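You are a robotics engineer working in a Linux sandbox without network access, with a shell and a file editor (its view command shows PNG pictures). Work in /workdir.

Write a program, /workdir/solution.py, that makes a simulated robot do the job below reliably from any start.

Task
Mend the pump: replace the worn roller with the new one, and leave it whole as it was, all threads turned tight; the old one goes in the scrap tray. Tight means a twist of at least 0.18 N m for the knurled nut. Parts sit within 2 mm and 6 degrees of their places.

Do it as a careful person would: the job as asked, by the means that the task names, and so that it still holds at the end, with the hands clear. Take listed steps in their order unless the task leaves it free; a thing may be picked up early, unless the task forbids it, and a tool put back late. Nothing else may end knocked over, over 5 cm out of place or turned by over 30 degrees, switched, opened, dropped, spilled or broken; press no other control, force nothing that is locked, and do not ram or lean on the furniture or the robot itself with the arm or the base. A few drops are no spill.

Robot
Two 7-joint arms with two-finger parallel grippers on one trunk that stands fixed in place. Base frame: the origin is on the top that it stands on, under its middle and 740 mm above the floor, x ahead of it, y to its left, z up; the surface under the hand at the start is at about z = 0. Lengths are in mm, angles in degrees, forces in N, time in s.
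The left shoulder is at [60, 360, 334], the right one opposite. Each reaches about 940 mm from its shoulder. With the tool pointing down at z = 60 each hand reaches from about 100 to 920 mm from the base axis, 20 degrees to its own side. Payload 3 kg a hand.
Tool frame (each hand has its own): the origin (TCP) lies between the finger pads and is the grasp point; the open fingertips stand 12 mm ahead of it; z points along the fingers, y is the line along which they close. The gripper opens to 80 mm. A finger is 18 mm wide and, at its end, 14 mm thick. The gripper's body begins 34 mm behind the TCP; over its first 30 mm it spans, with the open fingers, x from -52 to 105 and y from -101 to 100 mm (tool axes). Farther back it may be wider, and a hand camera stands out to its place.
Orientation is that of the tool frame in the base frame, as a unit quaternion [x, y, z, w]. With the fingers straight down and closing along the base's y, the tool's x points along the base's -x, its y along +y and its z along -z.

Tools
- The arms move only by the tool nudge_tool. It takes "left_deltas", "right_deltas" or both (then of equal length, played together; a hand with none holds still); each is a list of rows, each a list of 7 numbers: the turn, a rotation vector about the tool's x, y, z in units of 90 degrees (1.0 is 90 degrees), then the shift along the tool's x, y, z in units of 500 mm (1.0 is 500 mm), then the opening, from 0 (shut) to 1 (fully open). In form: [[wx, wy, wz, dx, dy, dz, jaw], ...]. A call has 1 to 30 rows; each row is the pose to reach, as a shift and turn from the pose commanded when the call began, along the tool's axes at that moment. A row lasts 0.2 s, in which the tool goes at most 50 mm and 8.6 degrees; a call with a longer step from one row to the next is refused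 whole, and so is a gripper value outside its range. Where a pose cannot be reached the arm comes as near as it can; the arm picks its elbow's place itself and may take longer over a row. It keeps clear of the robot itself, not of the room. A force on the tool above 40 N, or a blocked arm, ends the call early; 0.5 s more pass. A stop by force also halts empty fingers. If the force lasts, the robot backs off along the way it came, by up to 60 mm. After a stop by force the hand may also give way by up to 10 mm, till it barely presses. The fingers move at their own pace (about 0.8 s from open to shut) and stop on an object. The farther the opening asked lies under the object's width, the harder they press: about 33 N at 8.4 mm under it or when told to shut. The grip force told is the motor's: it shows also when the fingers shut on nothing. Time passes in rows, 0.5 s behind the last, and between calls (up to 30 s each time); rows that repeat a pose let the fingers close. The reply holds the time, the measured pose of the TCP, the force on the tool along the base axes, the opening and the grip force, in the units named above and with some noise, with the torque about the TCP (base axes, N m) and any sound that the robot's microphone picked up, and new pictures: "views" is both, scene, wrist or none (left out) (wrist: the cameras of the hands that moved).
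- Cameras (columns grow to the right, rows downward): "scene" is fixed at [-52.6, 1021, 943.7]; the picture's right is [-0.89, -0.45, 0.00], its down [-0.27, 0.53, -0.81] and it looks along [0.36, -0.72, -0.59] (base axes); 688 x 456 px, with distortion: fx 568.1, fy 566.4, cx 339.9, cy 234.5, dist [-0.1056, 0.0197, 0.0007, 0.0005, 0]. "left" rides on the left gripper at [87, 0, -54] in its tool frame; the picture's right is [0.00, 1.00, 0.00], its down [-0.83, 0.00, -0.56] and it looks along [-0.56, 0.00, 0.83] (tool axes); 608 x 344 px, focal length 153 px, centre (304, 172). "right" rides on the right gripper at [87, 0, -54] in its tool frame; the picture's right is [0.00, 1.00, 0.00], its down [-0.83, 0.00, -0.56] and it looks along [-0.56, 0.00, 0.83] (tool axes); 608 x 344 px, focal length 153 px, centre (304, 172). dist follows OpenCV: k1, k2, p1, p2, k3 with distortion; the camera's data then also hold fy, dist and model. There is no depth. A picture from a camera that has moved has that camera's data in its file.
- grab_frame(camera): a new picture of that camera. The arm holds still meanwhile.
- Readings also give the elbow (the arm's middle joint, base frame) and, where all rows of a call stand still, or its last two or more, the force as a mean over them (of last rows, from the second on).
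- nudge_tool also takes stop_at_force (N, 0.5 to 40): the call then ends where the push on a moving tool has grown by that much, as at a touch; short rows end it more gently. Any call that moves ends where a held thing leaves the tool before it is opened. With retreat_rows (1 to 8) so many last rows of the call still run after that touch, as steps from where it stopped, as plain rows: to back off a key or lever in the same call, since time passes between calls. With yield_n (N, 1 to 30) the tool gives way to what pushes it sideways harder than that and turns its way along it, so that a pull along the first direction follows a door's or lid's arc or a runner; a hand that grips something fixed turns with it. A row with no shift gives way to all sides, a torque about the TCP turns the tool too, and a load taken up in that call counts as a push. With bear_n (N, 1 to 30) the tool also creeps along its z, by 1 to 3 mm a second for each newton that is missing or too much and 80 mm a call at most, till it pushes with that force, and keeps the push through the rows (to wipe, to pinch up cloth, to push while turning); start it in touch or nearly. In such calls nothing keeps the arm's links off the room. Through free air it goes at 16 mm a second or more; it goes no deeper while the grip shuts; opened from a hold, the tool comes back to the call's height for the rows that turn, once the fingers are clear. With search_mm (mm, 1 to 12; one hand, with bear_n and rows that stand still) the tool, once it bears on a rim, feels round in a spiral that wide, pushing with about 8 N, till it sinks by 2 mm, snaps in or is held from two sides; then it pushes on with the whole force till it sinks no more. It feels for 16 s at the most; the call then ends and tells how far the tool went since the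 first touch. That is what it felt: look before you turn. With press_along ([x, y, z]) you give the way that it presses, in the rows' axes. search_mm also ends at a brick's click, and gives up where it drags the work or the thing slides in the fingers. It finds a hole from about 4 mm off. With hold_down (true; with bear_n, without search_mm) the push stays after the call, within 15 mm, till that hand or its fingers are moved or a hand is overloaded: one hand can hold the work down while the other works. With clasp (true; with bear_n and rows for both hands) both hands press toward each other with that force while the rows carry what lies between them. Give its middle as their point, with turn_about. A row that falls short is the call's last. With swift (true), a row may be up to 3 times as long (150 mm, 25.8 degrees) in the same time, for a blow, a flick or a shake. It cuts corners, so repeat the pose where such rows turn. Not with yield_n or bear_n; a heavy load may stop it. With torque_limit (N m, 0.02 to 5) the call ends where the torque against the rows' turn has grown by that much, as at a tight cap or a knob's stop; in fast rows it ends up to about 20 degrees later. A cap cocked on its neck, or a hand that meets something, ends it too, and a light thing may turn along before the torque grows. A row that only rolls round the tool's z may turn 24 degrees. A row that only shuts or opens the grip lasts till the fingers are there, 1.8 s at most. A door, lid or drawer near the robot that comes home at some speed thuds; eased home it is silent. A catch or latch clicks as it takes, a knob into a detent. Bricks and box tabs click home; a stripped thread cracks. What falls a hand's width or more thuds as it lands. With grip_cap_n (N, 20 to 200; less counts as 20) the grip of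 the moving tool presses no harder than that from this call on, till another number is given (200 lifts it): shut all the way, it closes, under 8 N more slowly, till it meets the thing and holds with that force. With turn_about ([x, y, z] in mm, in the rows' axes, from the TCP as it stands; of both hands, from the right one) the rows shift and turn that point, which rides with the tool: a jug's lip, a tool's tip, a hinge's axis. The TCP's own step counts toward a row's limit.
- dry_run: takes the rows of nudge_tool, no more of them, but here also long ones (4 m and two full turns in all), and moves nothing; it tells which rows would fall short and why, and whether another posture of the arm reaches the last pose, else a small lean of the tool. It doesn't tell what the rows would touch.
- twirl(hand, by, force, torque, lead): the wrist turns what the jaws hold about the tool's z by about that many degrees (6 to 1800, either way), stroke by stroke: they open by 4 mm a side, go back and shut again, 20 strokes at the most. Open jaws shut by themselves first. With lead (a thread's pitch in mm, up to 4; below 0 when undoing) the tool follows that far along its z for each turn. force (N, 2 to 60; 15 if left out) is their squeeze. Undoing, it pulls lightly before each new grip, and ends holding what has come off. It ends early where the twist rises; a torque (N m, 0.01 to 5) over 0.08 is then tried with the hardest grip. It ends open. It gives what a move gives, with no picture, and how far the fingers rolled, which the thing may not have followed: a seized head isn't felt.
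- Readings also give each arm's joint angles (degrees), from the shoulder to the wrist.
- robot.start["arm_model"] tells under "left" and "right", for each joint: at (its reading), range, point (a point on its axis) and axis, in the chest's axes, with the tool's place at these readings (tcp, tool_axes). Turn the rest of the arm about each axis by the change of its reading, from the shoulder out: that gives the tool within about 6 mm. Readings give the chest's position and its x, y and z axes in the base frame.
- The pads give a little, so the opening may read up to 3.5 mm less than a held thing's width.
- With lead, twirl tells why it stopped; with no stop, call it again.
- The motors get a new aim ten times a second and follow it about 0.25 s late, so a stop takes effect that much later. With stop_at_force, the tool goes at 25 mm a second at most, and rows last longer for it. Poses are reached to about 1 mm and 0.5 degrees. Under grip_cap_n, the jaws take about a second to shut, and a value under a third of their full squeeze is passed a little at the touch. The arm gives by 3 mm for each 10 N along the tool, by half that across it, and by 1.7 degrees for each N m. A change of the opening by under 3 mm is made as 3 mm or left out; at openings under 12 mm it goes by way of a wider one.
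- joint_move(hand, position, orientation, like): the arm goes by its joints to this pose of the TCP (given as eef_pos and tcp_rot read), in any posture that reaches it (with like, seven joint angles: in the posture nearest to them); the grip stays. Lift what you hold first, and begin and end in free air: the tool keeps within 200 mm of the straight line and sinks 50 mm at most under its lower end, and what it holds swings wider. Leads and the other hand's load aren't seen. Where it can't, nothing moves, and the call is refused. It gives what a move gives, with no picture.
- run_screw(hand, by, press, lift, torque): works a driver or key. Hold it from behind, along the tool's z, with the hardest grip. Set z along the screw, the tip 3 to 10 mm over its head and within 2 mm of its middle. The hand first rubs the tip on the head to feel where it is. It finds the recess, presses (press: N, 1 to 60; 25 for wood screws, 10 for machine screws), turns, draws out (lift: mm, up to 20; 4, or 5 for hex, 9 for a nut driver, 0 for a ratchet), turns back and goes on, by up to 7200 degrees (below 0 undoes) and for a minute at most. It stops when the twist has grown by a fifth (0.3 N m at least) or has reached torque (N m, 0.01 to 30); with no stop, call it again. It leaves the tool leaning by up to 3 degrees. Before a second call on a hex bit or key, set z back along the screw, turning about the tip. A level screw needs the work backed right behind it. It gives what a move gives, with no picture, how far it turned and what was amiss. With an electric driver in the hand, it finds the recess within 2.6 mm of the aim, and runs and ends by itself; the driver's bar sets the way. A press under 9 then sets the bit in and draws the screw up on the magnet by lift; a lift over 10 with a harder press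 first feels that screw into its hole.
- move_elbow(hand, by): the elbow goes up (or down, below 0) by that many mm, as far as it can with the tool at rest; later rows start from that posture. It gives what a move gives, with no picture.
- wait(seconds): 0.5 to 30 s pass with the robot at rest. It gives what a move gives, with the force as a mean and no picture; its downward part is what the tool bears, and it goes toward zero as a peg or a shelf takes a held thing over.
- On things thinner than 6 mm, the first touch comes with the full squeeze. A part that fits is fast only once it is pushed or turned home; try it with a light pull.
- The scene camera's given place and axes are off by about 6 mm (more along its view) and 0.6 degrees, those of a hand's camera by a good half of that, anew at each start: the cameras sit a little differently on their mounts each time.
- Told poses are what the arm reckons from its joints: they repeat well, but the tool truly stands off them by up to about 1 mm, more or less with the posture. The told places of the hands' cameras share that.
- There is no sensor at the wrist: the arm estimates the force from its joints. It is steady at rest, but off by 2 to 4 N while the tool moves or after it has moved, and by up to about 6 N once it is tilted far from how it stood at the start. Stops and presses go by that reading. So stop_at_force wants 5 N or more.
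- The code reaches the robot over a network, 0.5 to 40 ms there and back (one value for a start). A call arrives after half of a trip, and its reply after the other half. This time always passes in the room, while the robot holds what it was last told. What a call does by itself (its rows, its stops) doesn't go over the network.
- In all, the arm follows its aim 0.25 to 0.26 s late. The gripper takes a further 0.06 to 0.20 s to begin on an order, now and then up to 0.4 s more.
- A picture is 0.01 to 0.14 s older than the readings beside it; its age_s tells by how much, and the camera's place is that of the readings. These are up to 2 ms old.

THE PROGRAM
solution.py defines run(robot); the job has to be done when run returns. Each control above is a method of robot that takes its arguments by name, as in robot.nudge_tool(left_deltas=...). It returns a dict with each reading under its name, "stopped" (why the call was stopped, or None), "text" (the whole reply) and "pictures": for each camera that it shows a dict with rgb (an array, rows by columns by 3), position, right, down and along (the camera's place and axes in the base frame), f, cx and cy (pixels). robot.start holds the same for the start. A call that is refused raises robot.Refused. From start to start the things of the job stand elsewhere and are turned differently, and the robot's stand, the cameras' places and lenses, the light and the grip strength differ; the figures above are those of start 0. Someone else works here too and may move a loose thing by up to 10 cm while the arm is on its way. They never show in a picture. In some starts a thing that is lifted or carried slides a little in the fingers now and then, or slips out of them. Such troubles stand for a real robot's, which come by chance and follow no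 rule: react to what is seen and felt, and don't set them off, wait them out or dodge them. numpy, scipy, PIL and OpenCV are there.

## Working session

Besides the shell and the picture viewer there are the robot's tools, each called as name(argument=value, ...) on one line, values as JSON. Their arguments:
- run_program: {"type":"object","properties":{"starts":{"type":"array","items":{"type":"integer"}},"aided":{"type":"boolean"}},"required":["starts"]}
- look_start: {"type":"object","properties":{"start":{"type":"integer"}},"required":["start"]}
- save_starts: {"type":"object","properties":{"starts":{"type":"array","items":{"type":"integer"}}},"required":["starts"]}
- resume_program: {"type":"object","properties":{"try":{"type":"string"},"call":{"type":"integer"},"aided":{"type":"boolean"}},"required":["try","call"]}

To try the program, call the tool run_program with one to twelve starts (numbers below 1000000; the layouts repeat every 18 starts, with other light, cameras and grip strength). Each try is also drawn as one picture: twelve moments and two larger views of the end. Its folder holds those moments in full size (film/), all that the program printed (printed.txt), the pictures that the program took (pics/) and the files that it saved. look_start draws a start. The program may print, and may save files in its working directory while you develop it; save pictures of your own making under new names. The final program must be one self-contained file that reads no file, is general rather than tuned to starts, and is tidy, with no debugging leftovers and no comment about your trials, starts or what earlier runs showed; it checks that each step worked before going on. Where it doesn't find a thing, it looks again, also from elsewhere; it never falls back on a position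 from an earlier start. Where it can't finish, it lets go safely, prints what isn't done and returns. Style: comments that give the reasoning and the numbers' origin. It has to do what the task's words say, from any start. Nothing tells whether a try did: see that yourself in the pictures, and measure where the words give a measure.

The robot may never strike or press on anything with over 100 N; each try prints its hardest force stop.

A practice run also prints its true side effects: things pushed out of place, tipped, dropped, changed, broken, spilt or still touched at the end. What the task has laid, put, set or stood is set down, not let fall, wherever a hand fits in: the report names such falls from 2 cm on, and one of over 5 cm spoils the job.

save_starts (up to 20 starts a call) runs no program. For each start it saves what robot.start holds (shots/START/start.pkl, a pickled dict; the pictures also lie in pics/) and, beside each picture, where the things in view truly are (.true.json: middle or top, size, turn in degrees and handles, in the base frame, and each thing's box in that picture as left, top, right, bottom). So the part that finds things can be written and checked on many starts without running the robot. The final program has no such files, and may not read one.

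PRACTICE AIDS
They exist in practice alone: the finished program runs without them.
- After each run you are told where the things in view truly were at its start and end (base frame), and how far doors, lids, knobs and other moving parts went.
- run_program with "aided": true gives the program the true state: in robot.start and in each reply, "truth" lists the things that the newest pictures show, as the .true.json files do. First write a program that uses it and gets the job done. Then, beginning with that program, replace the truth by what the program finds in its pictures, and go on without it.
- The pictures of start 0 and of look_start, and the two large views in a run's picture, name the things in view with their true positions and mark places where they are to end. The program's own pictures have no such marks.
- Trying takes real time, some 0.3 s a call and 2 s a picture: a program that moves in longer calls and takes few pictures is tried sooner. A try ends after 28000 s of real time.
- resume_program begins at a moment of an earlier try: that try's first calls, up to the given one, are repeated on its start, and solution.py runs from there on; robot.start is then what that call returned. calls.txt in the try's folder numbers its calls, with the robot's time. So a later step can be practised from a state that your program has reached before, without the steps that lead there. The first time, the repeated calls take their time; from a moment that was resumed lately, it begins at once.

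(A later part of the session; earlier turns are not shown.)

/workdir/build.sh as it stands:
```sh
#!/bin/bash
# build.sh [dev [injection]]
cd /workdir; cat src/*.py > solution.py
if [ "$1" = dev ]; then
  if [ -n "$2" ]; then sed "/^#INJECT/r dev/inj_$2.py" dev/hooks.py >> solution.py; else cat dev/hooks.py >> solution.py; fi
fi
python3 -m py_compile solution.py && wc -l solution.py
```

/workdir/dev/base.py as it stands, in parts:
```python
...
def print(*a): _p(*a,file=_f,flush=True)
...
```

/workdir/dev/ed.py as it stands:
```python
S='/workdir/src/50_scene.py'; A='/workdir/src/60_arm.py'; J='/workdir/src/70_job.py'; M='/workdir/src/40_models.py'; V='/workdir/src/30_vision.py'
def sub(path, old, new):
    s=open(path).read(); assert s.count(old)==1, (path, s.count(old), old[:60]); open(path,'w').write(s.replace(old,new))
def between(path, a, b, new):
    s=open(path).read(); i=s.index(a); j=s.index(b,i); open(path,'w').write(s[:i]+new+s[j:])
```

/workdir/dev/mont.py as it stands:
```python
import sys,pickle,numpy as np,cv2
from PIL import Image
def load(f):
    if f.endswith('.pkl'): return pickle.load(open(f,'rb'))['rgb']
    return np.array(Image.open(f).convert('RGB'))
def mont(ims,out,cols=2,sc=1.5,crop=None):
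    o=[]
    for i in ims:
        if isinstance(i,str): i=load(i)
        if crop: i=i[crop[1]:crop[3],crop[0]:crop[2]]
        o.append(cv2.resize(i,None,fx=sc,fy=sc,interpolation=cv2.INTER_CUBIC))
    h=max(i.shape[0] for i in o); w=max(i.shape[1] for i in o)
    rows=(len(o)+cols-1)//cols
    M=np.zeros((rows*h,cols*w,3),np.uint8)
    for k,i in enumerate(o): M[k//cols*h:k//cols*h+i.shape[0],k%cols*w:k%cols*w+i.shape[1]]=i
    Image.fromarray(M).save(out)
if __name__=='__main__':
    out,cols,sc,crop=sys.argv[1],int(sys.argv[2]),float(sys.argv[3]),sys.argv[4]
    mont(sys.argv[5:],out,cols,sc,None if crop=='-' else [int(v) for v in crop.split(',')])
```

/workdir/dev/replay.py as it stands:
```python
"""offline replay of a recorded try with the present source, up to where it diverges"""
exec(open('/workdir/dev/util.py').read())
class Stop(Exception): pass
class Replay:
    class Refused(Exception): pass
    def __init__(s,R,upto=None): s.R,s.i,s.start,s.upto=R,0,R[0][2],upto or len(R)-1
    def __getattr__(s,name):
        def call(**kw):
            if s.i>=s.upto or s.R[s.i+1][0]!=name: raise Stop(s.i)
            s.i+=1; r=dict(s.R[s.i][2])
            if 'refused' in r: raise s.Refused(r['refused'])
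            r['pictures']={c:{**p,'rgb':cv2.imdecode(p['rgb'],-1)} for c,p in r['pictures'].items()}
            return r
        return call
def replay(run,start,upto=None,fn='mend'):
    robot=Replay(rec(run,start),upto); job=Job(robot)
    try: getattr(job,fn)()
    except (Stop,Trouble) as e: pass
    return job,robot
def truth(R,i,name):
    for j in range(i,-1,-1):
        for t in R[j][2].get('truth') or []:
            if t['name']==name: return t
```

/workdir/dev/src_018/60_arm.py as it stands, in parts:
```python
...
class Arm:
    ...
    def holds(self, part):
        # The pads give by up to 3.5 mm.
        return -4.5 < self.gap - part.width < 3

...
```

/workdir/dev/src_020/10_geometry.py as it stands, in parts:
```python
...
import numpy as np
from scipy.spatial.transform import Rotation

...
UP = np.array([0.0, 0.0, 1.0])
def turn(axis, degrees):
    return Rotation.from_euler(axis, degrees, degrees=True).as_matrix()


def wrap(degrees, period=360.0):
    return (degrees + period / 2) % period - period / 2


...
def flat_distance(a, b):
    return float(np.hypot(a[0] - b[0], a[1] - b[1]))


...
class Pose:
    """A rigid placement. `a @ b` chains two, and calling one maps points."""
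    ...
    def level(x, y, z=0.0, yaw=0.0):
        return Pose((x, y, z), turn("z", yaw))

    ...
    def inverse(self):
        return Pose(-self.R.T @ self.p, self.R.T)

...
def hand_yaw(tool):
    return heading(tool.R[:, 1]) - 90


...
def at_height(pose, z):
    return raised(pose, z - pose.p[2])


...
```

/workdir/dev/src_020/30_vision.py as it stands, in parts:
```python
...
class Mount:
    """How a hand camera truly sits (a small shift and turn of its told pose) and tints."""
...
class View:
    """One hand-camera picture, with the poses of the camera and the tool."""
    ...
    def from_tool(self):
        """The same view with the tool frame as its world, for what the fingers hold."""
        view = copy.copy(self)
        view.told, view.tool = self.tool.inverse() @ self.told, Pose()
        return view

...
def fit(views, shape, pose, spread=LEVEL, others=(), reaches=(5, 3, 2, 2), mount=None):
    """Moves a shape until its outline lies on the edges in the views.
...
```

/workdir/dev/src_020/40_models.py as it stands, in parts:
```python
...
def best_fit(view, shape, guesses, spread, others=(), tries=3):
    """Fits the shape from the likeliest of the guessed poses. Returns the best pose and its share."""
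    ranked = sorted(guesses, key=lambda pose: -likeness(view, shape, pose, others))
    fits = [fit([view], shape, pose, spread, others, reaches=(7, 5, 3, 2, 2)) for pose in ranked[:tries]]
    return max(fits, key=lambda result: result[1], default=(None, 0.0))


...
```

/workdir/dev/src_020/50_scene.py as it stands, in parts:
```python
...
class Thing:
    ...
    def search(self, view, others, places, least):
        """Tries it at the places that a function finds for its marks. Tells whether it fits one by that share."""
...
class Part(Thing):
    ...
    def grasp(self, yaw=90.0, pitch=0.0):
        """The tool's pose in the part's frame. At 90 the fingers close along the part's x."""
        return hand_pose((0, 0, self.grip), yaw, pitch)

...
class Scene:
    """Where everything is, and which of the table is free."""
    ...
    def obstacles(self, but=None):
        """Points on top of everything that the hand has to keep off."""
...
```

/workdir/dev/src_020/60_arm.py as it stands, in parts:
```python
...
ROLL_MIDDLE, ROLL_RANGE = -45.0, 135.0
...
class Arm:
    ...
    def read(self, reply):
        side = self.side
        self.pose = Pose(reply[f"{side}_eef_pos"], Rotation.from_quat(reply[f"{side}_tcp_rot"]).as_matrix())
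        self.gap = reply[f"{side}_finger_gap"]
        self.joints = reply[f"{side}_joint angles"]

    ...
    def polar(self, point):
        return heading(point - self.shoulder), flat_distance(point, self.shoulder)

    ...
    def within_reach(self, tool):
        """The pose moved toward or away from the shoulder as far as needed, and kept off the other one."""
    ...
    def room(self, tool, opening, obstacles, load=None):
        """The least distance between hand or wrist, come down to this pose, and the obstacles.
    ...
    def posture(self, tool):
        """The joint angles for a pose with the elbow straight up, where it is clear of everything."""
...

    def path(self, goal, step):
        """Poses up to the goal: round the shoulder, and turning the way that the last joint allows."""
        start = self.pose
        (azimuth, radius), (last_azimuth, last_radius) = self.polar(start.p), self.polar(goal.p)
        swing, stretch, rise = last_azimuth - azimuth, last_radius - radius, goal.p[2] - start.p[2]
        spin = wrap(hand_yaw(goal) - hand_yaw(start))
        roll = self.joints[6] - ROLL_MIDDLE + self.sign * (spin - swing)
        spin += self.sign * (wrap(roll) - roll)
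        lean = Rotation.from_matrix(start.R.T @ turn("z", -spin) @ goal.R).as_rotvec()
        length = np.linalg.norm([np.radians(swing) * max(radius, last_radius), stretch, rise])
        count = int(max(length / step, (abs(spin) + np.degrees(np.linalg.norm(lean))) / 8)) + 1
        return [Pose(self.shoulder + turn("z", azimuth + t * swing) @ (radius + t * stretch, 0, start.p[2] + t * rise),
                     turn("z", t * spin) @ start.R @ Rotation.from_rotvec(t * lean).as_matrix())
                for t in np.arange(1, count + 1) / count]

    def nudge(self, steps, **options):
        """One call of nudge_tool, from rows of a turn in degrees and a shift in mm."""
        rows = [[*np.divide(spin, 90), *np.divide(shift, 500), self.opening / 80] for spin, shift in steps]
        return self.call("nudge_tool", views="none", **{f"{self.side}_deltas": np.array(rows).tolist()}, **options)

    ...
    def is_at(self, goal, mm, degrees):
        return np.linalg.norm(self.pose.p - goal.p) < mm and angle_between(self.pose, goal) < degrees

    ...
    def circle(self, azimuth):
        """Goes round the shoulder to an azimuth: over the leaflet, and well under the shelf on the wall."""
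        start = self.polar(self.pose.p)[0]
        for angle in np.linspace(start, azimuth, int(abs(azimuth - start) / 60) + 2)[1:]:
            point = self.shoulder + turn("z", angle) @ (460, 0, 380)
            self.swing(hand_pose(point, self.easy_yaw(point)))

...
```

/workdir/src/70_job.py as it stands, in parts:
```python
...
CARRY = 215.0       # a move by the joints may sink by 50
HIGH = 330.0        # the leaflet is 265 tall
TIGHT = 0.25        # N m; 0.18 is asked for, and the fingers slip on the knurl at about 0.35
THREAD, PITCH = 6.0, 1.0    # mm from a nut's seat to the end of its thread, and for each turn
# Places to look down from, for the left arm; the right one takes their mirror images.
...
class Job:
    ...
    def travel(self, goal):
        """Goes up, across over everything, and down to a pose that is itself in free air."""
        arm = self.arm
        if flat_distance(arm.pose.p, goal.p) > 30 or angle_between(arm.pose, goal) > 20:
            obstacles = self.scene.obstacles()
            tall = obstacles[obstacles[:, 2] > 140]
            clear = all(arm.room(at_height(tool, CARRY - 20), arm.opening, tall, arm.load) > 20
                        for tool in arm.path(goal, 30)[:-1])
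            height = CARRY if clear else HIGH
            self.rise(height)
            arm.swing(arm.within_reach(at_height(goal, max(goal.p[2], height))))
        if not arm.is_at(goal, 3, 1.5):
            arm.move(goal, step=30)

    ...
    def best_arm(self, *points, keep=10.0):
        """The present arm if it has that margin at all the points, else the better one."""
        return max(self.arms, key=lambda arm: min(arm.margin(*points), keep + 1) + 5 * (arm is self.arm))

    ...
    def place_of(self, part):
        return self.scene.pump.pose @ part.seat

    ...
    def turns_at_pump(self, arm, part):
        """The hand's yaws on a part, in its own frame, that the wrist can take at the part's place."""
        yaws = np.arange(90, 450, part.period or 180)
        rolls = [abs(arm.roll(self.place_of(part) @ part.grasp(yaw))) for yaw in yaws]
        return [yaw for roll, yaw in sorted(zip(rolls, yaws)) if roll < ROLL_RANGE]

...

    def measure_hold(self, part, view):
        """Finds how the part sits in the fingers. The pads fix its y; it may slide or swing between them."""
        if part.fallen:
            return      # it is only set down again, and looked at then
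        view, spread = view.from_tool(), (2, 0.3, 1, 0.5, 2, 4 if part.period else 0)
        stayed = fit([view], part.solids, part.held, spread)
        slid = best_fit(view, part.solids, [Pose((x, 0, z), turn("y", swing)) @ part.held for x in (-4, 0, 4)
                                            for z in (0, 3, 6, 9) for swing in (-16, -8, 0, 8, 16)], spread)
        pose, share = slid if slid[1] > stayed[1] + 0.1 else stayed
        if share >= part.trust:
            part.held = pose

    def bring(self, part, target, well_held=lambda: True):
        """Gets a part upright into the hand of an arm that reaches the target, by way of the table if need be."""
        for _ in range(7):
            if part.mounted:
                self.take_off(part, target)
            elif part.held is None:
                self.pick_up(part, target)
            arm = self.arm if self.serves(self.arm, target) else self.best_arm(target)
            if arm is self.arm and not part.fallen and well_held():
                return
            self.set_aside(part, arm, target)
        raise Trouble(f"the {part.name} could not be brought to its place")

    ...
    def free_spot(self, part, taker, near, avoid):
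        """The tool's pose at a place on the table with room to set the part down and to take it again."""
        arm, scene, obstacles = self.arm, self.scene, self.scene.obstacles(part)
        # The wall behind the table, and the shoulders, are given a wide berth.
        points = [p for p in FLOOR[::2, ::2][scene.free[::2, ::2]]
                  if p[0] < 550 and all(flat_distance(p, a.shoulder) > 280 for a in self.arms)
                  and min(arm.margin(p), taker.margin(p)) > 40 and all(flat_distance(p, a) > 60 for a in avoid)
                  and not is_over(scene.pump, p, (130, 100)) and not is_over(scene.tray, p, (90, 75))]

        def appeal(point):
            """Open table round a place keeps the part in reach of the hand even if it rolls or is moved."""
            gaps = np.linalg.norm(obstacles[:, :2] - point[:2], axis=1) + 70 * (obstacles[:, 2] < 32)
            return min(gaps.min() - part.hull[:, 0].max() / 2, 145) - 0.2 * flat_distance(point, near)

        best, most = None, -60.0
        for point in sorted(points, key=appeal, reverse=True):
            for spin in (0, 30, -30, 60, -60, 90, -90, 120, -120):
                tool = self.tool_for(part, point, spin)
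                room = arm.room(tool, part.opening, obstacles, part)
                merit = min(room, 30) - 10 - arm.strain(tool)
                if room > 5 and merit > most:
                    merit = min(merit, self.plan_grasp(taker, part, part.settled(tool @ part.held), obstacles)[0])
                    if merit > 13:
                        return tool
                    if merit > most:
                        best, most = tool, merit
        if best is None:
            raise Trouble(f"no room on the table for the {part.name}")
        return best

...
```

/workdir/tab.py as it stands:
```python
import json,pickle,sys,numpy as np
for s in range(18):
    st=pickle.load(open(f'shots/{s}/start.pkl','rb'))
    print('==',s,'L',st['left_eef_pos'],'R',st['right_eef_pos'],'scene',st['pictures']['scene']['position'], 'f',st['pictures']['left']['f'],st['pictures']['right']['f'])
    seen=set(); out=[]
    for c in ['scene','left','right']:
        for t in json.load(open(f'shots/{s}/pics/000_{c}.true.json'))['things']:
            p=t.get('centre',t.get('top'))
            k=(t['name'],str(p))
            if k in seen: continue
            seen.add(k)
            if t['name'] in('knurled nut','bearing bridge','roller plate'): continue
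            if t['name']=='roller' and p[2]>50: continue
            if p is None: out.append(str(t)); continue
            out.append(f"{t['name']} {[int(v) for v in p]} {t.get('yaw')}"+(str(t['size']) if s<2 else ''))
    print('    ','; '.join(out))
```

```bash
cd /workdir && cat > dev/t_hold6.py <<'EOF'
exec(open('/workdir/dev/util.py').read())
import re
H=pickle.load(open('/tmp/holds.pkl','rb'))
sc=Scene(); P={p.name:p for p in sc.parts}
def mk(d,gap):
    m=Mount(); m.error=d['err']; m.known=True
    v=View(d['pic'],m,Pose(*d['tool']),gap); v.d=d['pic']; return v.from_tool()
ims=[]
for run,s,n,name,gp,axis,share,d in H:
    if name not in ('roller plate',): continue
    log=open(f'/workdir/runs/{run}_start{s}/log.txt').read()
    yaw=float(re.search(rf'measure_hold view{n} .*? yaw (\S+)',log)[1])
    tool=Pose(*d['tool']); part=P[name]
    c=[t for t in d['truth'] or [] if t['name']==name and np.linalg.norm(np.array(t['centre'])-tool.p)<30]
    if not c: continue
    t=c[0]; true=tool.inverse()@Pose.level(*t['centre'],t['yaw'])@Pose((0,6,-13.5))
    ty=hand_yaw(true.inverse())
    print(run,s,n,'meas yaw',round(wrap(yaw-90,120),1),'true',round(wrap(ty-90,120),1),'gp',gp,'true',true((0,0,22)),share,'tilt',t['tilt'], '<<<' if abs(wrap(yaw-ty,120))>1.6 else '')
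EOF
python3 dev/t_hold6.py
```

```text
019 72 239 meas yaw 5.4 true 6.0 gp [ 0.5 -0.1 -0.2] true [ 0.9  -0.39  0.1 ] 0.34 tilt 0 
019 72 349 meas yaw -0.2 true -0.0 gp [-0.1  0.1 -0.4] true [-0.89 -0.44 -0.2 ] 0.61 tilt 0 
019 73 233 meas yaw 0.0 true -0.2 gp [ 0.   0.1 -0.2] true [ 0.28 -0.23  0.7 ] 0.31 tilt 1 
019 73 331 meas yaw 0.1 true -0.3 gp [ 0.6  0.  -0.3] true [1.15 0.51 0.2 ] 0.42 tilt 0 
019 74 234 meas yaw 0.0 true 0.2 gp [ 0.3 -0.1 -0.2] true [ 0.03 -0.45 -0.9 ] 0.7 tilt 0 
019 74 366 meas yaw 0.3 true -0.5 gp [-0.8 -0.  -0. ] true [-0.83  0.06 -0.2 ] 0.72 tilt 1 
019 75 234 meas yaw 0.5 true 0.3 gp [-0.7 -0.1  0.1] true [ 0.75 -0.15 -0.6 ] 0.59 tilt 0 
019 76 247 meas yaw 0.6 true 0.3 gp [-0.1  0.1 -0.6] true [ 0.25  0.1  -0.2 ] 0.61 tilt 0 
019 76 317 meas yaw 7.5 true 8.3 gp [ 0.1 -0.1  0. ] true [ 0.61 -0.71  0.81] 0.61 tilt 1 
019 77 228 meas yaw -0.4 true -0.5 gp [-0.  -0.1 -0.4] true [ 0.4  -0.82  1.1 ] 0.45 tilt 0 
019 77 324 meas yaw 0.3 true 0.4 gp [ 0.3 -0.1 -0.3] true [ 0.61 -0.13 -0.3 ] 0.6 tilt 0 
019 78 241 meas yaw -0.1 true 8.1 gp [0.3 0.  0.5] true [-0.17  0.95  1.6 ] 0.42 tilt 0 <<<
019 78 319 meas yaw -0.1 true -0.4 gp [-0.6 -0.2 -0.2] true [0.4  0.35 0.6 ] 0.7 tilt 0 
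019 79 237 meas yaw 1.0 true -0.5 gp [ 0.3  0.2 -1.1] true [ 0.68  0.04 -0.3 ] 0.43 tilt 0 
019 79 308 meas yaw 0.7 true -0.9 gp [ 0.2  0.  -0.3] true [1.04 0.18 0.4 ] 0.66 tilt 0 
019 81 252 meas yaw 0.5 true 0.6 gp [-0.8  0.   1.5] true [-0.93  0.07  0.6 ] 0.61 tilt 0 
019 81 326 meas yaw -0.4 true 0.0 gp [-0.1 -0.1  1.1] true [-0.63 -0.24 -0.09] 0.8 tilt 1 
019 82 237 meas yaw 0.3 true 0.5 gp [-0.5  0.1 -0.5] true [ 0.17  0.72 -0.1 ] 0.53 tilt 1 
019 82 338 meas yaw 0.5 true 0.0 gp [-0.3  0.1 -0.1] true [0.1  0.77 0.5 ] 0.62 tilt 0 
019 82 346 meas yaw 1.1 true 0.4 gp [-0.2  0.1 -0.3] true [0.66 0.07 0.21] 0.61 tilt 1 
019 83 238 meas yaw 0.0 true 0.3 gp [ 0.1  0.  -0.5] true [-0.05 -0.01 -0.7 ] 0.8 tilt 0 
019 83 339 meas yaw 0.2 true -0.2 gp [-0.4  0.1  0.9] true [-1.18  0.17  0.7 ] 0.59 tilt 0 
020 84 248 meas yaw 0.6 true -0.2 gp [-0.2 -0.  -0.1] true [-0.26 -0.13  0.  ] 0.74 tilt 0 
020 84 319 meas yaw -0.2 true -1.0 gp [-0.8  0.1  0.4] true [-0.76 -0.19 -0.2 ] 0.71 tilt 0 
020 85 244 meas yaw -4.9 true -5.4 gp [-0.1 -0.  -0.1] true [-0.1   0.17  0.6 ] 0.7 tilt 0 
020 85 359 meas yaw 0.0 true -0.3 gp [ 0.8  0.3 -0.3] true [ 1.4  -0.05  0.03] 0.81 tilt 0 
020 86 282 meas yaw 0.1 true 0.3 gp [0.2 0.  0. ] true [-0.21  0.08  1.4 ] 0.63 tilt 0 
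020 86 352 meas yaw 0.4 true 0.2 gp [-0.2 -0.  -0.8] true [-0.77  0.25 -0.1 ] 0.5 tilt 0 
020 87 253 meas yaw -0.1 true -0.4 gp [-0.2 -0.  -0.6] true [-0.22 -0.38  0.1 ] 0.74 tilt 0 
020 87 324 meas yaw 0.9 true 0.2 gp [ 0.8 -0.  -0.8] true [ 0.53  0.03 -0.9 ] 0.49 tilt 1 
020 88 237 meas yaw 0.2 true 0.4 gp [-0.8 -0.2 -1.1] true [-0.76 -0.45 -0.6 ] 0.6 tilt 1 
020 88 306 meas yaw -0.2 true -0.3 gp [-0.3 -0.   0.2] true [-0.09  0.42  0.5 ] 0.75 tilt 0 
020 89 242 meas yaw 0.3 true 0.6 gp [ 0.3 -0.  -0.8] true [-0.3  -0.56 -0.7 ] 0.58 tilt 0 
020 89 342 meas yaw -0.3 true -0.4 gp [-0.6 -0.1 -0.2] true [-0.09 -0.2  -0.3 ] 0.52 tilt 0 
020 90 260 meas yaw -0.3 true -0.1 gp [ 0.1 -0.1 -0.1] true [-0.25  0.2   0.8 ] 0.84 tilt 0 
020 90 376 meas yaw -8.0 true -9.2 gp [-0.7  0.2 -0.9] true [-0.44  0.33 -0.2 ] 0.77 tilt 0 
020 90 383 meas yaw -11.2 true -12.2 gp [-0.3  0.2 -1. ] true [-1.    0.39  0.11] 0.74 tilt 1 
020 91 241 meas yaw -0.3 true 0.2 gp [ 0.6 -0.1 -0.4] true [ 0.49  0.46 -0.8 ] 0.69 tilt 0 
020 91 328 meas yaw 0.8 true 0.2 gp [-0.2  0.  -0.1] true [ 0.33 -0.24 -0.5 ] 0.65 tilt 0 
020 92 239 meas yaw 6.6 true 7.1 gp [ 0.7 -0.  -0.3] true [ 0.92 -0.28  0.5 ] 0.63 tilt 0 
020 92 368 meas yaw -0.1 true -0.1 gp [-0.3 -0.  -0.2] true [ 0.31 -0.3  -0.1 ] 0.58 tilt 1 
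020 92 376 meas yaw 0.3 true -0.1 gp [-0.3 -0.1 -0.1] true [0.56 0.47 0.69] 0.61 tilt 0 
020 93 263 meas yaw 0.2 true 0.3 gp [-0.4  0.2  0.1] true [0.07 0.27 0.8 ] 0.77 tilt 0 
020 93 368 meas yaw -0.2 true -0.2 gp [ 0.8 -0.2 -0.5] true [ 0.87 -0.27  0.39] 0.67 tilt 1 
020 93 374 meas yaw 0.5 true -0.5 gp [ 0.6 -0.  -0.7] true [ 0.71 -0.02  0.09] 0.58 tilt 1 
020 94 245 meas yaw 0.3 true 0.3 gp [-0.   0.1 -0.9] true [-0.17  0.08 -0.2 ] 0.62 tilt 0 
020 94 323 meas yaw 0.0 true 0.6 gp [-0.1 -0.1 -0.3] true [ 0.27 -0.11 -0.3 ] 0.66 tilt 1 
020 94 329 meas yaw 7.9 true 9.1 gp [-0.1 -0.  -0.3] true [ 0.54  0.12 -0.7 ] 0.73 tilt 0 
020 95 239 meas yaw -0.1 true 0.1 gp [ 0.6 -0.1 -0.7] true [ 0.36  0.28 -0.5 ] 0.67 tilt 0 
020 95 343 meas yaw 0.8 true 0.5 gp [-0.5  0.   0.2] true [-0.09  0.16  0.1 ] 0.68 tilt 0 
```

```bash
cd /workdir && dev/lg 020 90 384 396 330; echo; dev/lg 020 92 440 452 260;  dev/lg 020 94 355 363 260; dev/lg 020 94 283 292 300
```

```text
384 599.1 . r 5 [276.7 131.4 133.4] y40.7 t0.8 F [1.3 -0.7 0.3] Tz 0.21 g 14.6/45 q [1 131 -1 26] 
385 600.0 . r 2 [276.9 131.4 133.4] y40.2 t0.4 F [1.3 -0.8 0.7] Tz 0.30 g 14.6/45 q [2 130 0 26] 
386 600.9 . r 2 [277.2 131. 131.9] y40.7 t0.9 F [1.3 -0.5 0.6] Tz 0.20 g 14.6/44 q [2 131 0 25] 
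387 601.9 . r 2 [276.9 130.9 133.1] y40.7 t0.8 F [1.7 -0.9 1.2] Tz 0.31 g 14.6/45 q [2 131 -1 26] 
388 603.5 . r 8 stop=8.0 [277. 131.1 128. ] y40.7 t0.8 F [1.4 -1.2 1.3] Tz 0.24 g 14.6/46 q [2 131 -1 26] stopped in row 6: TOUCH
389 620.8 . r 3 bear=10 sear=4 [276. 131.2 124. ] y38.3 t1.7 F [11.5 5.2 9. ] Tz 0.21 g 14.6/45 q [2 131 -2 30] the right tool went since the first touch: [-1.3, -0.3, -0.1]
389 620.8 release roller plate
390 622.5 . r 2 [276.1 131.2 124. ] y38.3 t1.7 F [0.9 -0.1 0.5] Tz 0.12 g 31.6/0 q [2 131 -2 30] 
391 623.8 . r 4 [271.2 128.6 153.2] y38.3 t1.3 F [1.7 0.5 0. ] Tz 0.21 g 31.6/0 q [3 132 -2 30] 
392 624.6 . move_ r 0 by=300 [271.2 128.6 153.1] y38.3 t1.2 F [1.7 0.5 -0.1] Tz 0.20 g 31.6/0 q [3 132 -2 30] 
393 625.5 . r 2 [276.5 131.1 158.6] y38.3 t1.1 F [1.1 -0.5 -0.1] Tz 0.13 g 31.6/0 q [3 131 -1 29] 
393 625.5 lift_of roller plate
393 625.5 approach pump [276.5 131.1 158.6 y-141.7 t178.9]
394 626.4 . r 2 [275.8 131.1 180.1] y38.3 t1.3 F [3. -1.6 -0.2] Tz 0.05 g 31.6/0 q [3 130 -1 29] 
395 626.4 = follow pump view395 ([277.6 131.6 -0.4 y-38.2 t0.2] 0.88)
395 626.4 = lift_of -0.15
395 626.4 install bridge
395 626.4 put_on bridge 0.00
395 626.4 bring bridge [277.3 131.8 108.6] 
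395 626.4 pick_up bridge [277.3 131.8 108.6]
396 627.6 . r 2 [276. 131. 180.3] y38.3 t1.6 F [2.5 -1.3 0.1] Tz 0.33 g 44.6/0 q [3 131 -2 29] 
396 627.6 approach bridge [220.1 -40.4 62.0 y-101.2 t180.0]

440 697.5 . joint r 0 [220.8 140.7 215. ] y-137.2 t1.0 F [1.5 0.3 -1.4] Tz -0.13 g 27.5/32 q [66 6 131 0 -150] 
441 698.6 . r 3 [219.9 140.7 179.9] y-136.7 t1.0 F [0. 0.8 -0.2] Tz -0.03 g 27.5/32 q [6 132 -1 -150] 
442 698.6 = follow pump view442 ([220.5 139.9 0.3 y-47.4 t0.6] 0.81)
442 698.6 = measure_hold view442 bridge grip-point [0.5 -0. 2.7] axis [1.2 -0.3 -57.3] yaw -88.9 0.96
443 700.0 . r 3 [219.4 137.7 160.1] y-136.3 t1.4 F [0.8 0.4 0.6] Tz 0.15 g 27.5/32 q [3 134 -2 -150] 
444 700.9 . r 2 [219.7 138.5 159.5] y-136.3 t1.9 F [0.4 0.3 -0.5] Tz 0.07 g 27.5/32 q [3 134 -2 -150] 
445 701.8 . r 2 [219.8 138.6 160.2] y-136.3 t1.9 F [0.3 0. -0.4] Tz -0.03 g 27.5/32 q [3 134 -2 -150] 
446 702.7 . r 2 [219.5 137.6 159.9] y-136.3 t1.9 F [0.6 0.4 -0.1] Tz 0.06 g 27.5/32 q [3 134 -2 -150] 
447 706.4 . r 15 stop=8.0 [219.6 138.3 134.8] y-136.4 t1.8 F [-0.4 2.2 1.8] Tz -0.09 g 27.5/32 q [3 134 -2 -149] stopped in row 15: TOUCH
447 706.4 release bridge
448 707.5 . r 2 [219.7 138.2 134.7] y-136.4 t1.8 F [-0.3 1.7 1.8] Tz -0.03 g 44.5/0 q [3 134 -2 -150] 
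449 708.8 . r 4 [219.9 137.9 170.1] y-136.5 t1.8 F [1.1 1.5 -0.5] Tz -0.33 g 44.5/0 q [4 134 -1 -150] 
449 708.8 lift_of bridge
449 708.8 approach pump [219.9 137.9 170.1 y43.5 t178.2]
450 709.7 . r 2 [219.7 137.8 179.8] y-136.5 t1.8 F [0.7 1. -0.2] Tz -0.30 g 44.5/0 q [4 134 -1 -150] 
451 709.7 = follow pump view451 ([220.2 139.3 0.9 y-47.4 t0.3] 0.88)
451 709.7 = follow scrap tray view451 ([204.2 -158.5 0.0 y120.7 t0.0] 0.78)
451 709.7 = lift_of 0.12
451 709.7 screw_on knurled nut 1
451 709.7 install knurled nut 1 6.00
451 709.7 put_on knurled nut 1 6.00
451 709.7 bring knurled nut 1 [175.5 187.3 118.1] 
451 709.7 pick_up knurled nut 1 [175.5 187.3 118.1]
452 710.8 . r 2 [219.7 137.8 179.6] y-136.5 t1.8 F [0.6 1.1 -0.4] Tz -0.29 g 41.6/0 q [4 134 -1 -150] 
452 710.8 approach knurled nut 1 [379.4 -201.3 57.0 y-101.8 t180.0]
355 575.2 = follow pump view355 ([340.3 326.4 -0.2 y-57.8 t0.2] 0.81)
355 575.2 = measure_hold view355 bridge grip-point [0.9 -0. 2.4] axis [0.8 0.3 -57.3] yaw 86.6 0.96
356 576.5 . r 3 [341.1 327.1 158.2] y28.7 t0.6 F [-1.4 0.4 -0.2] Tz 0.29 g 27.5/37 q [0 75 0 39] 
357 577.4 . r 2 [341.3 327. 159.8] y28.7 t1.1 F [-2. 0.7 -0.7] Tz 0.15 g 27.5/37 q [0 74 0 39] 
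358 578.4 . r 2 [340.8 328.2 159.3] y28.7 t1.1 F [-2.2 0.3 0.1] Tz 0.29 g 27.5/36 q [0 74 0 39] 
359 579.3 . r 2 [341.2 326.7 159.3] y29.0 t0.8 F [-1.4 -0.3 -0.9] Tz 0.37 g 27.5/37 q [0 75 0 38] 
360 583.2 . r 16 stop=8.0 [341.2 327.2 133.1] y29.0 t0.6 F [-0.1 0.8 0.2] Tz 0.52 g 27.5/36 q [0 75 0 39] stopped in row 16: TOUCH
360 583.2 release bridge
361 584.3 . r 2 [341.2 327.2 133. ] y29.0 t0.6 F [-0.2 0.3 0.5] Tz 0.49 g 44.5/0 q [0 75 0 39] 
362 585.6 . r 4 [341.1 327. 168.2] y29.0 t0.6 F [-1.4 1.3 -1.1] Tz 0.30 g 44.5/0 q [1 75 0 39] 
362 585.6 lift_of bridge
362 585.6 approach pump [341.1 327.0 168.2 y-151.0 t179.4]
363 586.5 . r 2 [341. 326.8 180. ] y29.0 t0.6 F [-0.9 -0.1 -0.4] Tz 0.18 g 44.5/0 q [1 74 0 39] 
283 468.4 . r 2 [348. -77.2 25. ] y89.8 t0.3 F [-2.2 -0.2 -0.4] Tz 0.19 g 20.2/37 q [2 153 -2 -44] 
283 468.4 = close_on True
284 470.0 . r 5 [347.5 -77.2 55.1] y89.8 t0.3 F [-0.1 -0.6 -1.2] Tz -0.04 g 20.2/37 q [2 154 -1 -45] 
284 470.0 approach pump [319.5 313.8 100.7 y-147.8 t179.5]
285 471.7 . r 6 [347.5 -77.4 180.2] y89.8 t0.5 F [0.8 -1.1 1.7] Tz 0.13 g 20.2/37 q [4 155 2 -47] 
286 472.6 . r 2 [347.5 -77.4 215.4] y89.8 t0.3 F [-0.8 0.8 -0.9] Tz 0.09 g 20.2/37 q [1 153 1 -46] 
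287 475.4 . joint r 0 [318.9 314.2 215. ] y32.3 t0.7 F [-0.3 -0.9 1. ] Tz 0.29 g 20.2/38 q [68 1 82 -1 38] 
288 476.5 . r 3 [319.7 314.2 180.3] y32.3 t0.3 F [-0.7 -1.4 -1.5] Tz 0.26 g 20.2/37 q [1 83 -1 37] 
289 476.5 = follow pump view289 ([341.0 326.8 -0.2 y-57.9 t0.6] 0.91)
289 476.5 = measure_hold view289 new roller grip-point [0.3 -0. 0.2] axis [1.6 0.3 -57.3] yaw 89.8 0.71
290 478.0 . r 4 [320.2 314. 136.1] y32.0 t1.0 F [-0.9 0.9 0.4] Tz 0.29 g 20.2/37 q [2 82 0 37] 
291 478.9 . r 2 [320.3 314.1 137.1] y31.9 t1.1 F [0.1 1.4 -0.5] Tz 0.22 g 20.2/37 q [2 82 -1 37] 
292 479.8 . r 2 [319. 314.7 137.2] y31.9 t1.1 F [-0.1 1.6 -0.4] Tz 0.23 g 20.2/37 q [2 82 -1 37] 
```

```bash
cd /workdir && cat > dev/high.py <<'EOF'
import sys,re,glob
for run in sys.argv[1:]:
  for d in sorted(glob.glob(f'/workdir/runs/{run}_start*')):
    L=open(d+'/log.txt').read().split('\n'); out=[]; last=None; n=0
    for l in L:
        m=re.search(r'\. (joint|nudge) (.) \d+ .*?\[\s*(\S+)\s+(\S+)\s+(\S+?)\s*\] y.*? g (\S+)/(\d+)',l)
        if not m: continue
        p=[round(float(m[i])) for i in (3,4,5)]
        if m[1]=='joint' and int(m[7])>20:
            n+=1
            if p[2]>300: out.append(f'{m[2]}{last[:2]}>{p[:2]}g{float(m[6]):.0f}'.replace(' ',''))
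        last=p
    print(d.split('start')[1],int(d.split('start')[1])%18,n,*out)
EOF
python3 dev/high.py 020 019; cat dev/t_spot.py; python3 tab.py 2>/dev/null | head -24
```

```text
84 12 10
85 13 8 r[307,121]>[521,-381]g15 r[521,-380]>[525,-217]g0
86 14 10
87 15 10 r[277,173]>[521,-239]g28 r[518,-240]>[277,174]g28
88 16 10 l[280,-27]>[379,520]g28 l[280,-27]>[420,380]g15 l[420,381]>[279,-28]g15 l[380,520]>[280,-27]g28
89 17 10
90 0 10 r[278,132]>[420,-380]g15 r[418,-380]>[277,133]g14
91 1 11
92 2 12 r[266,90]>[480,-220]g25 r[220,138]>[541,-300]g15 r[541,-299]>[220,138]g15 r[479,-222]>[264,95]g25
93 3 11
94 4 10
95 5 10
72 0 10
73 1 11
74 2 11 r[221,139]>[540,-220]g15 r[542,-221]>[220,139]g15
75 3 5
76 4 10
77 5 10
78 6 10 r[441,-160]>[281,172]g15
79 7 10
80 8 1
81 9 11
82 10 12
83 11 10
exec(open('/workdir/dev/replay.py').read())
import time
ims=[]
for s in range(72,84):
    job,robot=replay('019',s,None,'survey'); sc=job.scene; t=time.time()
    for part in (*sc.nuts,sc.bridge,sc.plate):
        pt=job.place_of(part).p; a=job.best_arm(pt,pt,keep=5); job.arm=a
        part.held=part.grasp(90,job.lean_for(a,part)).inverse(); sc.set_mounted(part,False)
        tool=job.free_spot(part,a,pt,[]); part.pose=tool@part.held; part.held=None
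    im=np.full((700,1200,3),255,np.uint8); px=lambda p:(int(600-p[1]),int(700-p[0]))
    for o in sc.obstacles(): cv2.circle(im,px(o),3,(int(max(200-o[2]*.9,0)),)*3,-1)
    for part in (*sc.nuts,sc.bridge,sc.plate):
        for h in part.pose(part.hull): cv2.circle(im,px(h),3,(255,0,0),-1)
    cv2.putText(im,f'{s} {job.arm.side} {time.time()-t:.1f}s',(20,600),0,1.6,(0,0,255),3); ims.append(im)
mont(ims,'/tmp/m.png',4,0.33)
== 0 L [438.3, 472.8, 362.0] R [597.9, -94.7, 345.5] scene [ -52.6 1021.   943.7] f 152.7 152.7
     media pump [278, 132, 65] -38.0[200.0, 140.0, 129.0]; roller [348, -120, 13] -138.0[21.0, 21.0, 26.0]; leaflet [610, -41, 133] -109.0[420.0, 193.0, 265.0]
== 1 L [398.8, 554.1, 419.8] R [517.0, 45.3, 367.9] scene [-135.4  853.2  637.5] f 152.7 152.7
     media pump [274, 240, 65] -72.0[200.0, 140.0, 129.0]; roller [238, -125, 13] -54.0[21.0, 21.0, 26.0]; worn roller [251, 233, 89] -72.0[21.0, 21.0, 26.0]; scrap tray [366, -33, 4] -6.0[110.0, 80.0]; leaflet [557, 266, 133] -77.0[420.0, 193.0, 265.0]; scrap tray [366, -33, 15] -6.0[120.0, 90.0, 30.0]
== 2 L [365.9, 509.3, 327.7] R [483.5, 31.0, 368.9] scene [ 156.4 -663.5  561.9] f 152.7 152.7
     media pump [220, 139, 65] -47.0; roller [336, -82, 13] -139.0; worn roller [203, 123, 89] -47.0; scrap tray [206, -158, 4] -60.0; leaflet [508, 152, 133] -78.0
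== 3 L [487.1, 339.5, 395.6] R [606.6, -125.3, 419.0] scene [  5.4  55.9 980.9] f 152.7 152.7
     media pump [298, 104, 65] -87.0; roller [261, -236, 13] 52.0; worn roller [274, 103, 89] -87.0; scrap tray [355, -183, 4] -80.0; leaflet [624, -57, 133] -83.0
== 4 L [463.9, 480.6, 318.2] R [555.4, 73.3, 340.1] scene [ 66.6 898.1 646.5] f 152.7 152.7
     media pump [340, 327, 65] -58.0; roller [348, -77, 13] -86.0; worn roller [320, 314, 89] -58.0; scrap tray [149, -32, 4] 91.0; leaflet [602, 127, 133] -94.0
== 5 L [408.3, 380.4, 382.9] R [656.0, -118.1, 335.6] scene [-44.4 640.3 721.3] f 152.7 152.7
     media pump [379, 148, 65] -76.0; roller [381, -20, 13] 64.0; worn roller [356, 142, 89] -76.0; scrap tray [260, -197, 4] -145.0; leaflet [636, -9, 133] -92.0
== 6 L [468.5, 489.0, 318.2] R [580.2, 74.3, 359.5] scene [-413.9 -435.6 1000.5] f 152.7 152.7
     media pump [283, 170, 65] -32.0; roller [265, 6, 13] 132.0; worn roller [270, 149, 89] -32.0; scrap tray [325, -133, 4] 173.0; leaflet [565, 182, 133] -102.0
== 7 L [516.5, 366.1, 356.4] R [567.1, -114.7, 377.4] scene [ -24.2 -292.1  916.2] f 152.7 152.7
     media pump [209, 55, 65] -94.0; roller [439, 191, 13] 145.0; worn roller [185, 56, 89] -94.0; scrap tray [379, -40, 4] -34.0; leaflet [610, 147, 133] -90.0; scrap tray [379, -40, 15] -34.0
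== 8 L [595.2, 264.9, 379.7] R [546.2, -248.4, 355.8] scene [  90.9   43.6 1031. ] f 152.7 152.7
     media pump [357, 19, 65] -76.0; roller [215, -4, 13] 109.0; worn roller [333, 14, 89] -76.0; scrap tray [350, -240, 4] -90.0; leaflet [605, -32, 133] -92.0; scrap tray [350, -240, 15] -90.0
== 9 L [596.5, 108.2, 320.1] R [418.6, -366.2, 420.4] scene [-141.9  737.1  344.1] f 152.7 152.7
     media pump [157, -69, 65] -105.0; roller [403, 99, 13] 162.0; worn roller [134, -63, 89] -105.0; scrap tray [393, 2, 4] 154.0; leaflet [603, 130, 133] -89.0; scrap tray [393, 2, 15] 154.0
== 10 L [415.0, 500.1, 409.2] R [543.2, 35.9, 387.5] scene [ -62.5 -345.   716. ] f 152.7 152.7
     media pump [336, 194, 65] -88.0; roller [184, 199, 13] 45.0; worn roller [312, 193, 89] -88.0; scrap tray [400, -40, 4] -90.0; leaflet [587, 185, 133] -86.0; scrap tray [400, -40, 15] -90.0
== 11 L [527.7, 309.5, 329.7] R [660.4, -172.2, 353.9] scene [   61.8 -1045.6   675.3] f 152.7 152.7
     media pump [255, 75, 65] -115.0; roller [253, -124, 13] -140.0; scrap tray [400, -190, 4] -90.0; leaflet [567, 119, 133] -70.0; scrap tray [400, -190, 15] -90.0
```

```bash
cd /workdir && cat > /tmp/e1.py <<'EOF'
exec(open('/workdir/dev/ed.py').read())
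between(A,'    def path(self, goal, step):','    def nudge(self','''    def arc(self, start, end, count):
        """So many points on the way round the shoulder from one point to another, the first one left out."""
        ends = np.array([(*self.polar(point), point[2]) for point in (start, end)])
        azimuth, radius, z = np.linspace(*ends, count + 1)[1:].T
        return self.shoulder + np.c_[radius * np.cos(np.radians(azimuth)), radius * np.sin(np.radians(azimuth)), z]

    def path(self, goal, step):
        """Poses up to the goal: round the shoulder, and turning the way that the last joint allows."""
        start = self.pose
        (azimuth, radius), (last_azimuth, last_radius) = self.polar(start.p), self.polar(goal.p)
        swing, stretch, rise = last_azimuth - azimuth, last_radius - radius, goal.p[2] - start.p[2]
        spin = wrap(hand_yaw(goal) - hand_yaw(start))
        roll = self.joints[6] - ROLL_MIDDLE + self.sign * (spin - swing)
        spin += self.sign * (wrap(roll) - roll)
        lean = Rotation.from_matrix(start.R.T @ turn("z", -spin) @ goal.R).as_rotvec()
        length = np.linalg.norm([np.radians(swing) * max(radius, last_radius), stretch, rise])
        count = int(max(length / step, (abs(spin) + np.degrees(np.linalg.norm(lean))) / 8)) + 1
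        return [Pose(point, turn("z", t * spin) @ start.R @ Rotation.from_rotvec(t * lean).as_matrix())
                for point, t in zip(self.arc(start.p, goal.p, count), np.arange(1, count + 1) / count)]

''')
between(J,'        def appeal(point):','        best, most = None','''        tall = KDTree(obstacles[obstacles[:, 2] > TALL, :2])

        def appeal(point):
            """Open table round a place, and along the way there, keeps the part in reach if it rolls or falls."""
            gaps = np.linalg.norm(obstacles[:, :2] - point[:2], axis=1) + 70 * (obstacles[:, 2] < 32)
            passing = tall.query(taker.arc(near, point, 10)[:, :2])[0]
            return (min(gaps.min() - part.hull[:, 0].max() / 2, 145) - 0.25 * flat_distance(point, near)
                    - np.maximum(190 - passing, 0).mean())

''')
sub(J,'tall = obstacles[obstacles[:, 2] > 140]','tall = obstacles[obstacles[:, 2] > TALL]')
sub(J,'''HIGH = 330.0        # the leaflet is 265 tall
''','''HIGH = 330.0        # the leaflet is 265 tall
TALL = 140.0        # what is higher than the pump
''')
sub('/workdir/src/10_geometry.py','from scipy.spatial.transform','from scipy.spatial import KDTree\nfrom scipy.spatial.transform')
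between(J,'    def measure_hold(self','    def bring(self','''    def measure_hold(self, part, view):
        """Finds how the part sits in the fingers: it may sink between the pads, swing, or twist about its axis.

        One view tells its distance only to a few mm, so its grip point is kept close to the tool's x = 0.
        """
        if part.fallen:
            return      # it is only set down again, and looked at then
        down, view = -view.tool.R[2], view.from_tool()
        shape, last = part.shape(0, 0, -part.grip), part.held @ Pose(part.grip * UP)
        spread = (0.5, 0.3, 2, 0.5, 2, 4 if part.period else 0)
        stayed = fit([view], shape, last, spread)
        slid = best_fit(view, shape, [Pose(last.p + sunk * down, turn("y", swing) @ last.R @ turn("z", twist))
                                      for sunk in (0, 3, 6, 9) for swing in (-16, -8, 0, 8, 16)
                                      for twist in ((-8, 0, 8) if part.period else (0,))], spread)
        pose, share = slid if slid[1] > stayed[1] + 0.1 else stayed
        if share >= part.trust:
            part.held = pose @ Pose(-part.grip * UP)

''')
EOF
python3 /tmp/e1.py && ./build.sh dev && sed -i "s/range(72,84)/range(84,96)/; s/'019'/'020'/" dev/t_spot.py && cat >> dev/t_spot.py <<'EOF'
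EOF
python3 - <<'EOF'
s=open('/workdir/dev/t_spot.py').read()
s=s.replace("    cv2.putText","""    for part in (*sc.nuts,sc.bridge,sc.plate):
        pt=job.place_of(part).p; a=job.best_arm(pt,pt,keep=5)
        for h in a.arc(pt,part.pose.p,30): cv2.circle(im,px(h),2,(0,160,0),-1)
    cv2.putText""")
open('/workdir/dev/t_spot.py','w').write(s)
EOF
time python3 dev/t_spot.py
```

```text
1791 solution.py
real	1m45.863s
user	1m57.519s
sys	0m1.586s
```

View /tmp/m.png

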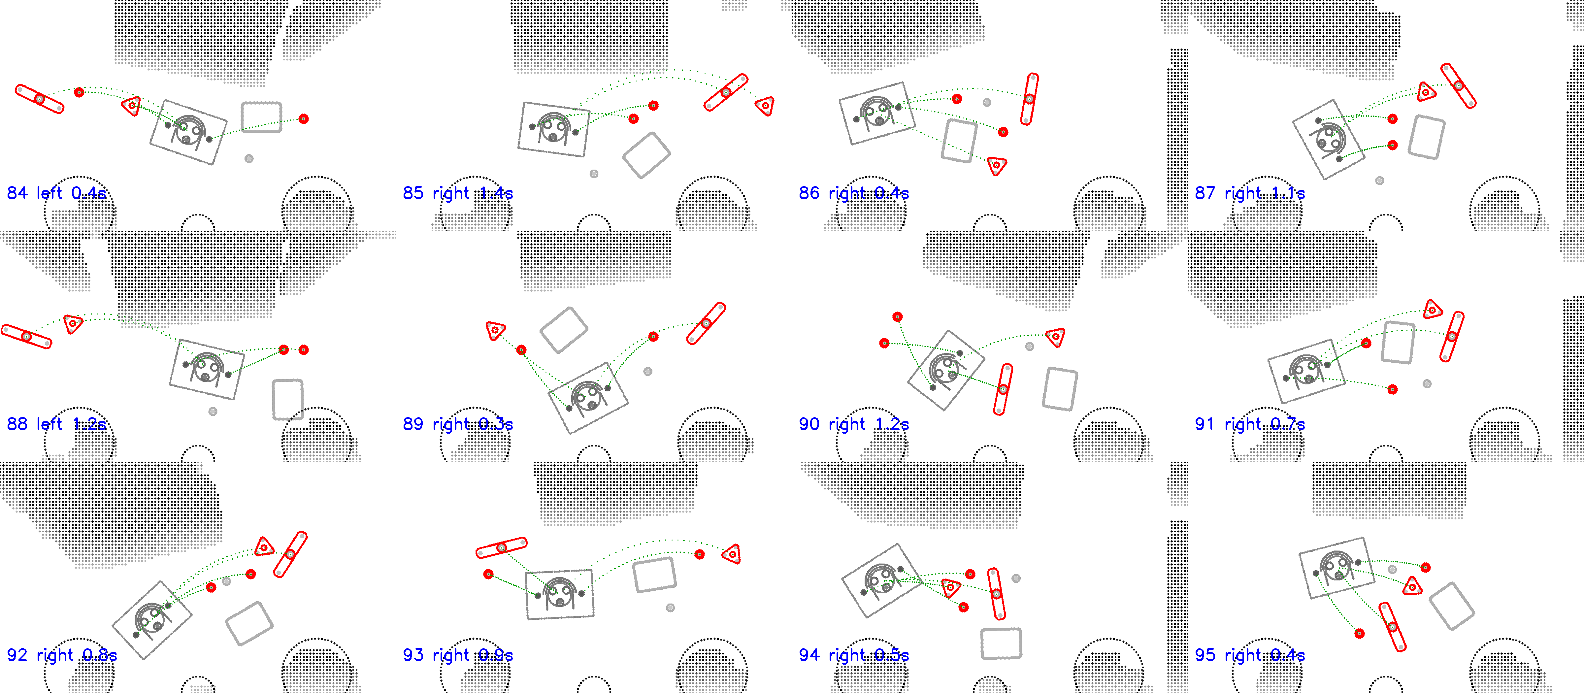

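```bash
cd /workdir && cat > /tmp/e2.py <<'EOF'
exec(open('/workdir/dev/ed.py').read())
between(A,'    def arc(self, start','    def nudge(self','''    def path(self, goal, step, start=None):
        """Poses up to the goal: round the shoulder, and turning the way that the last joint allows."""
        start, roll = (start, self.roll(start)) if start else (self.pose, self.joints[6] - ROLL_MIDDLE)
        (azimuth, radius), (last_azimuth, last_radius) = self.polar(start.p), self.polar(goal.p)
        swing, stretch, rise = last_azimuth - azimuth, last_radius - radius, goal.p[2] - start.p[2]
        spin = wrap(hand_yaw(goal) - hand_yaw(start))
        roll += self.sign * (spin - swing)
        spin += self.sign * (wrap(roll) - roll)
        lean = Rotation.from_matrix(start.R.T @ turn("z", -spin) @ goal.R).as_rotvec()
        length = np.linalg.norm([np.radians(swing) * max(radius, last_radius), stretch, rise])
        count = int(max(length / step, (abs(spin) + np.degrees(np.linalg.norm(lean))) / 8)) + 1
        return [Pose(self.shoulder + turn("z", azimuth + t * swing) @ (radius + t * stretch, 0, start.p[2] + t * rise),
                     turn("z", t * spin) @ start.R @ Rotation.from_rotvec(t * lean).as_matrix())
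                for t in np.arange(1, count + 1) / count]

    def route(self, goal):
        """The stops of a move, and the poses that it passes.

        A long arc would swing out toward the leaflet, so it gets a stop half way along the straight line.
        """
        way = self.path(goal, 30)
        if abs(self.polar(goal.p)[0] - self.polar(self.pose.p)[0]) < 35:
            return [goal], way[:-1]
        half = self.within_reach(Pose((self.pose.p + goal.p) / 2, way[len(way) // 2].R))
        return [half, goal], self.path(half, 30) + self.path(goal, 30, half)[:-1]

''')
sub(J,'tall.query(taker.arc(near, point, 10)[:, :2])[0]','tall.query(np.linspace(near[:2], point[:2], 10))[0]')
between(J,'            tall = obstacles[obstacles[:, 2] > TALL]\n            clear','        if not arm.is_at(goal, 3, 1.5)','''            tall = obstacles[obstacles[:, 2] > TALL]
            stops, way = arm.route(goal)
            clear = all(arm.room(at_height(tool, CARRY - 20), arm.opening, tall, arm.load) > 20 for tool in way)
            height = CARRY if clear else HIGH
            self.rise(height)
            for stop in stops:
                arm.swing(arm.within_reach(at_height(stop, max(goal.p[2], height))))
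''')
s=open('/workdir/dev/t_spot.py').read()
s=s.replace("        for h in a.arc(pt,part.pose.p,30): cv2.circle(im,px(h),2,(0,160,0),-1)","""        a.pose=at_height(job.place_of(part)@part.grasp(job.turns_at_pump(a,part)[0]),180); a.joints=a.posture(a.pose); o=sc.obstacles(); tall=o[o[:,2]>140]
        stops,way=a.route(at_height(tools[part.name],180)); part.held=part.grasp(90).inverse()
        for h in way: cv2.circle(im,px(h.p),5,(0,160,0) if a.room(at_height(h,195),20,tall,part)>20 else (255,0,255),-1)""").replace("part.pose=tool@part.held;","part.pose=tool@part.held; tools[part.name]=tool;").replace("ims=[]","ims=[]; tools={}")
open('/workdir/dev/t_spot.py','w').write(s)
EOF
python3 /tmp/e2.py && ./build.sh dev && time python3 dev/t_spot.py
```

```text
1798 solution.py
real	1m18.611s
user	1m28.896s
sys	0m1.438s
```

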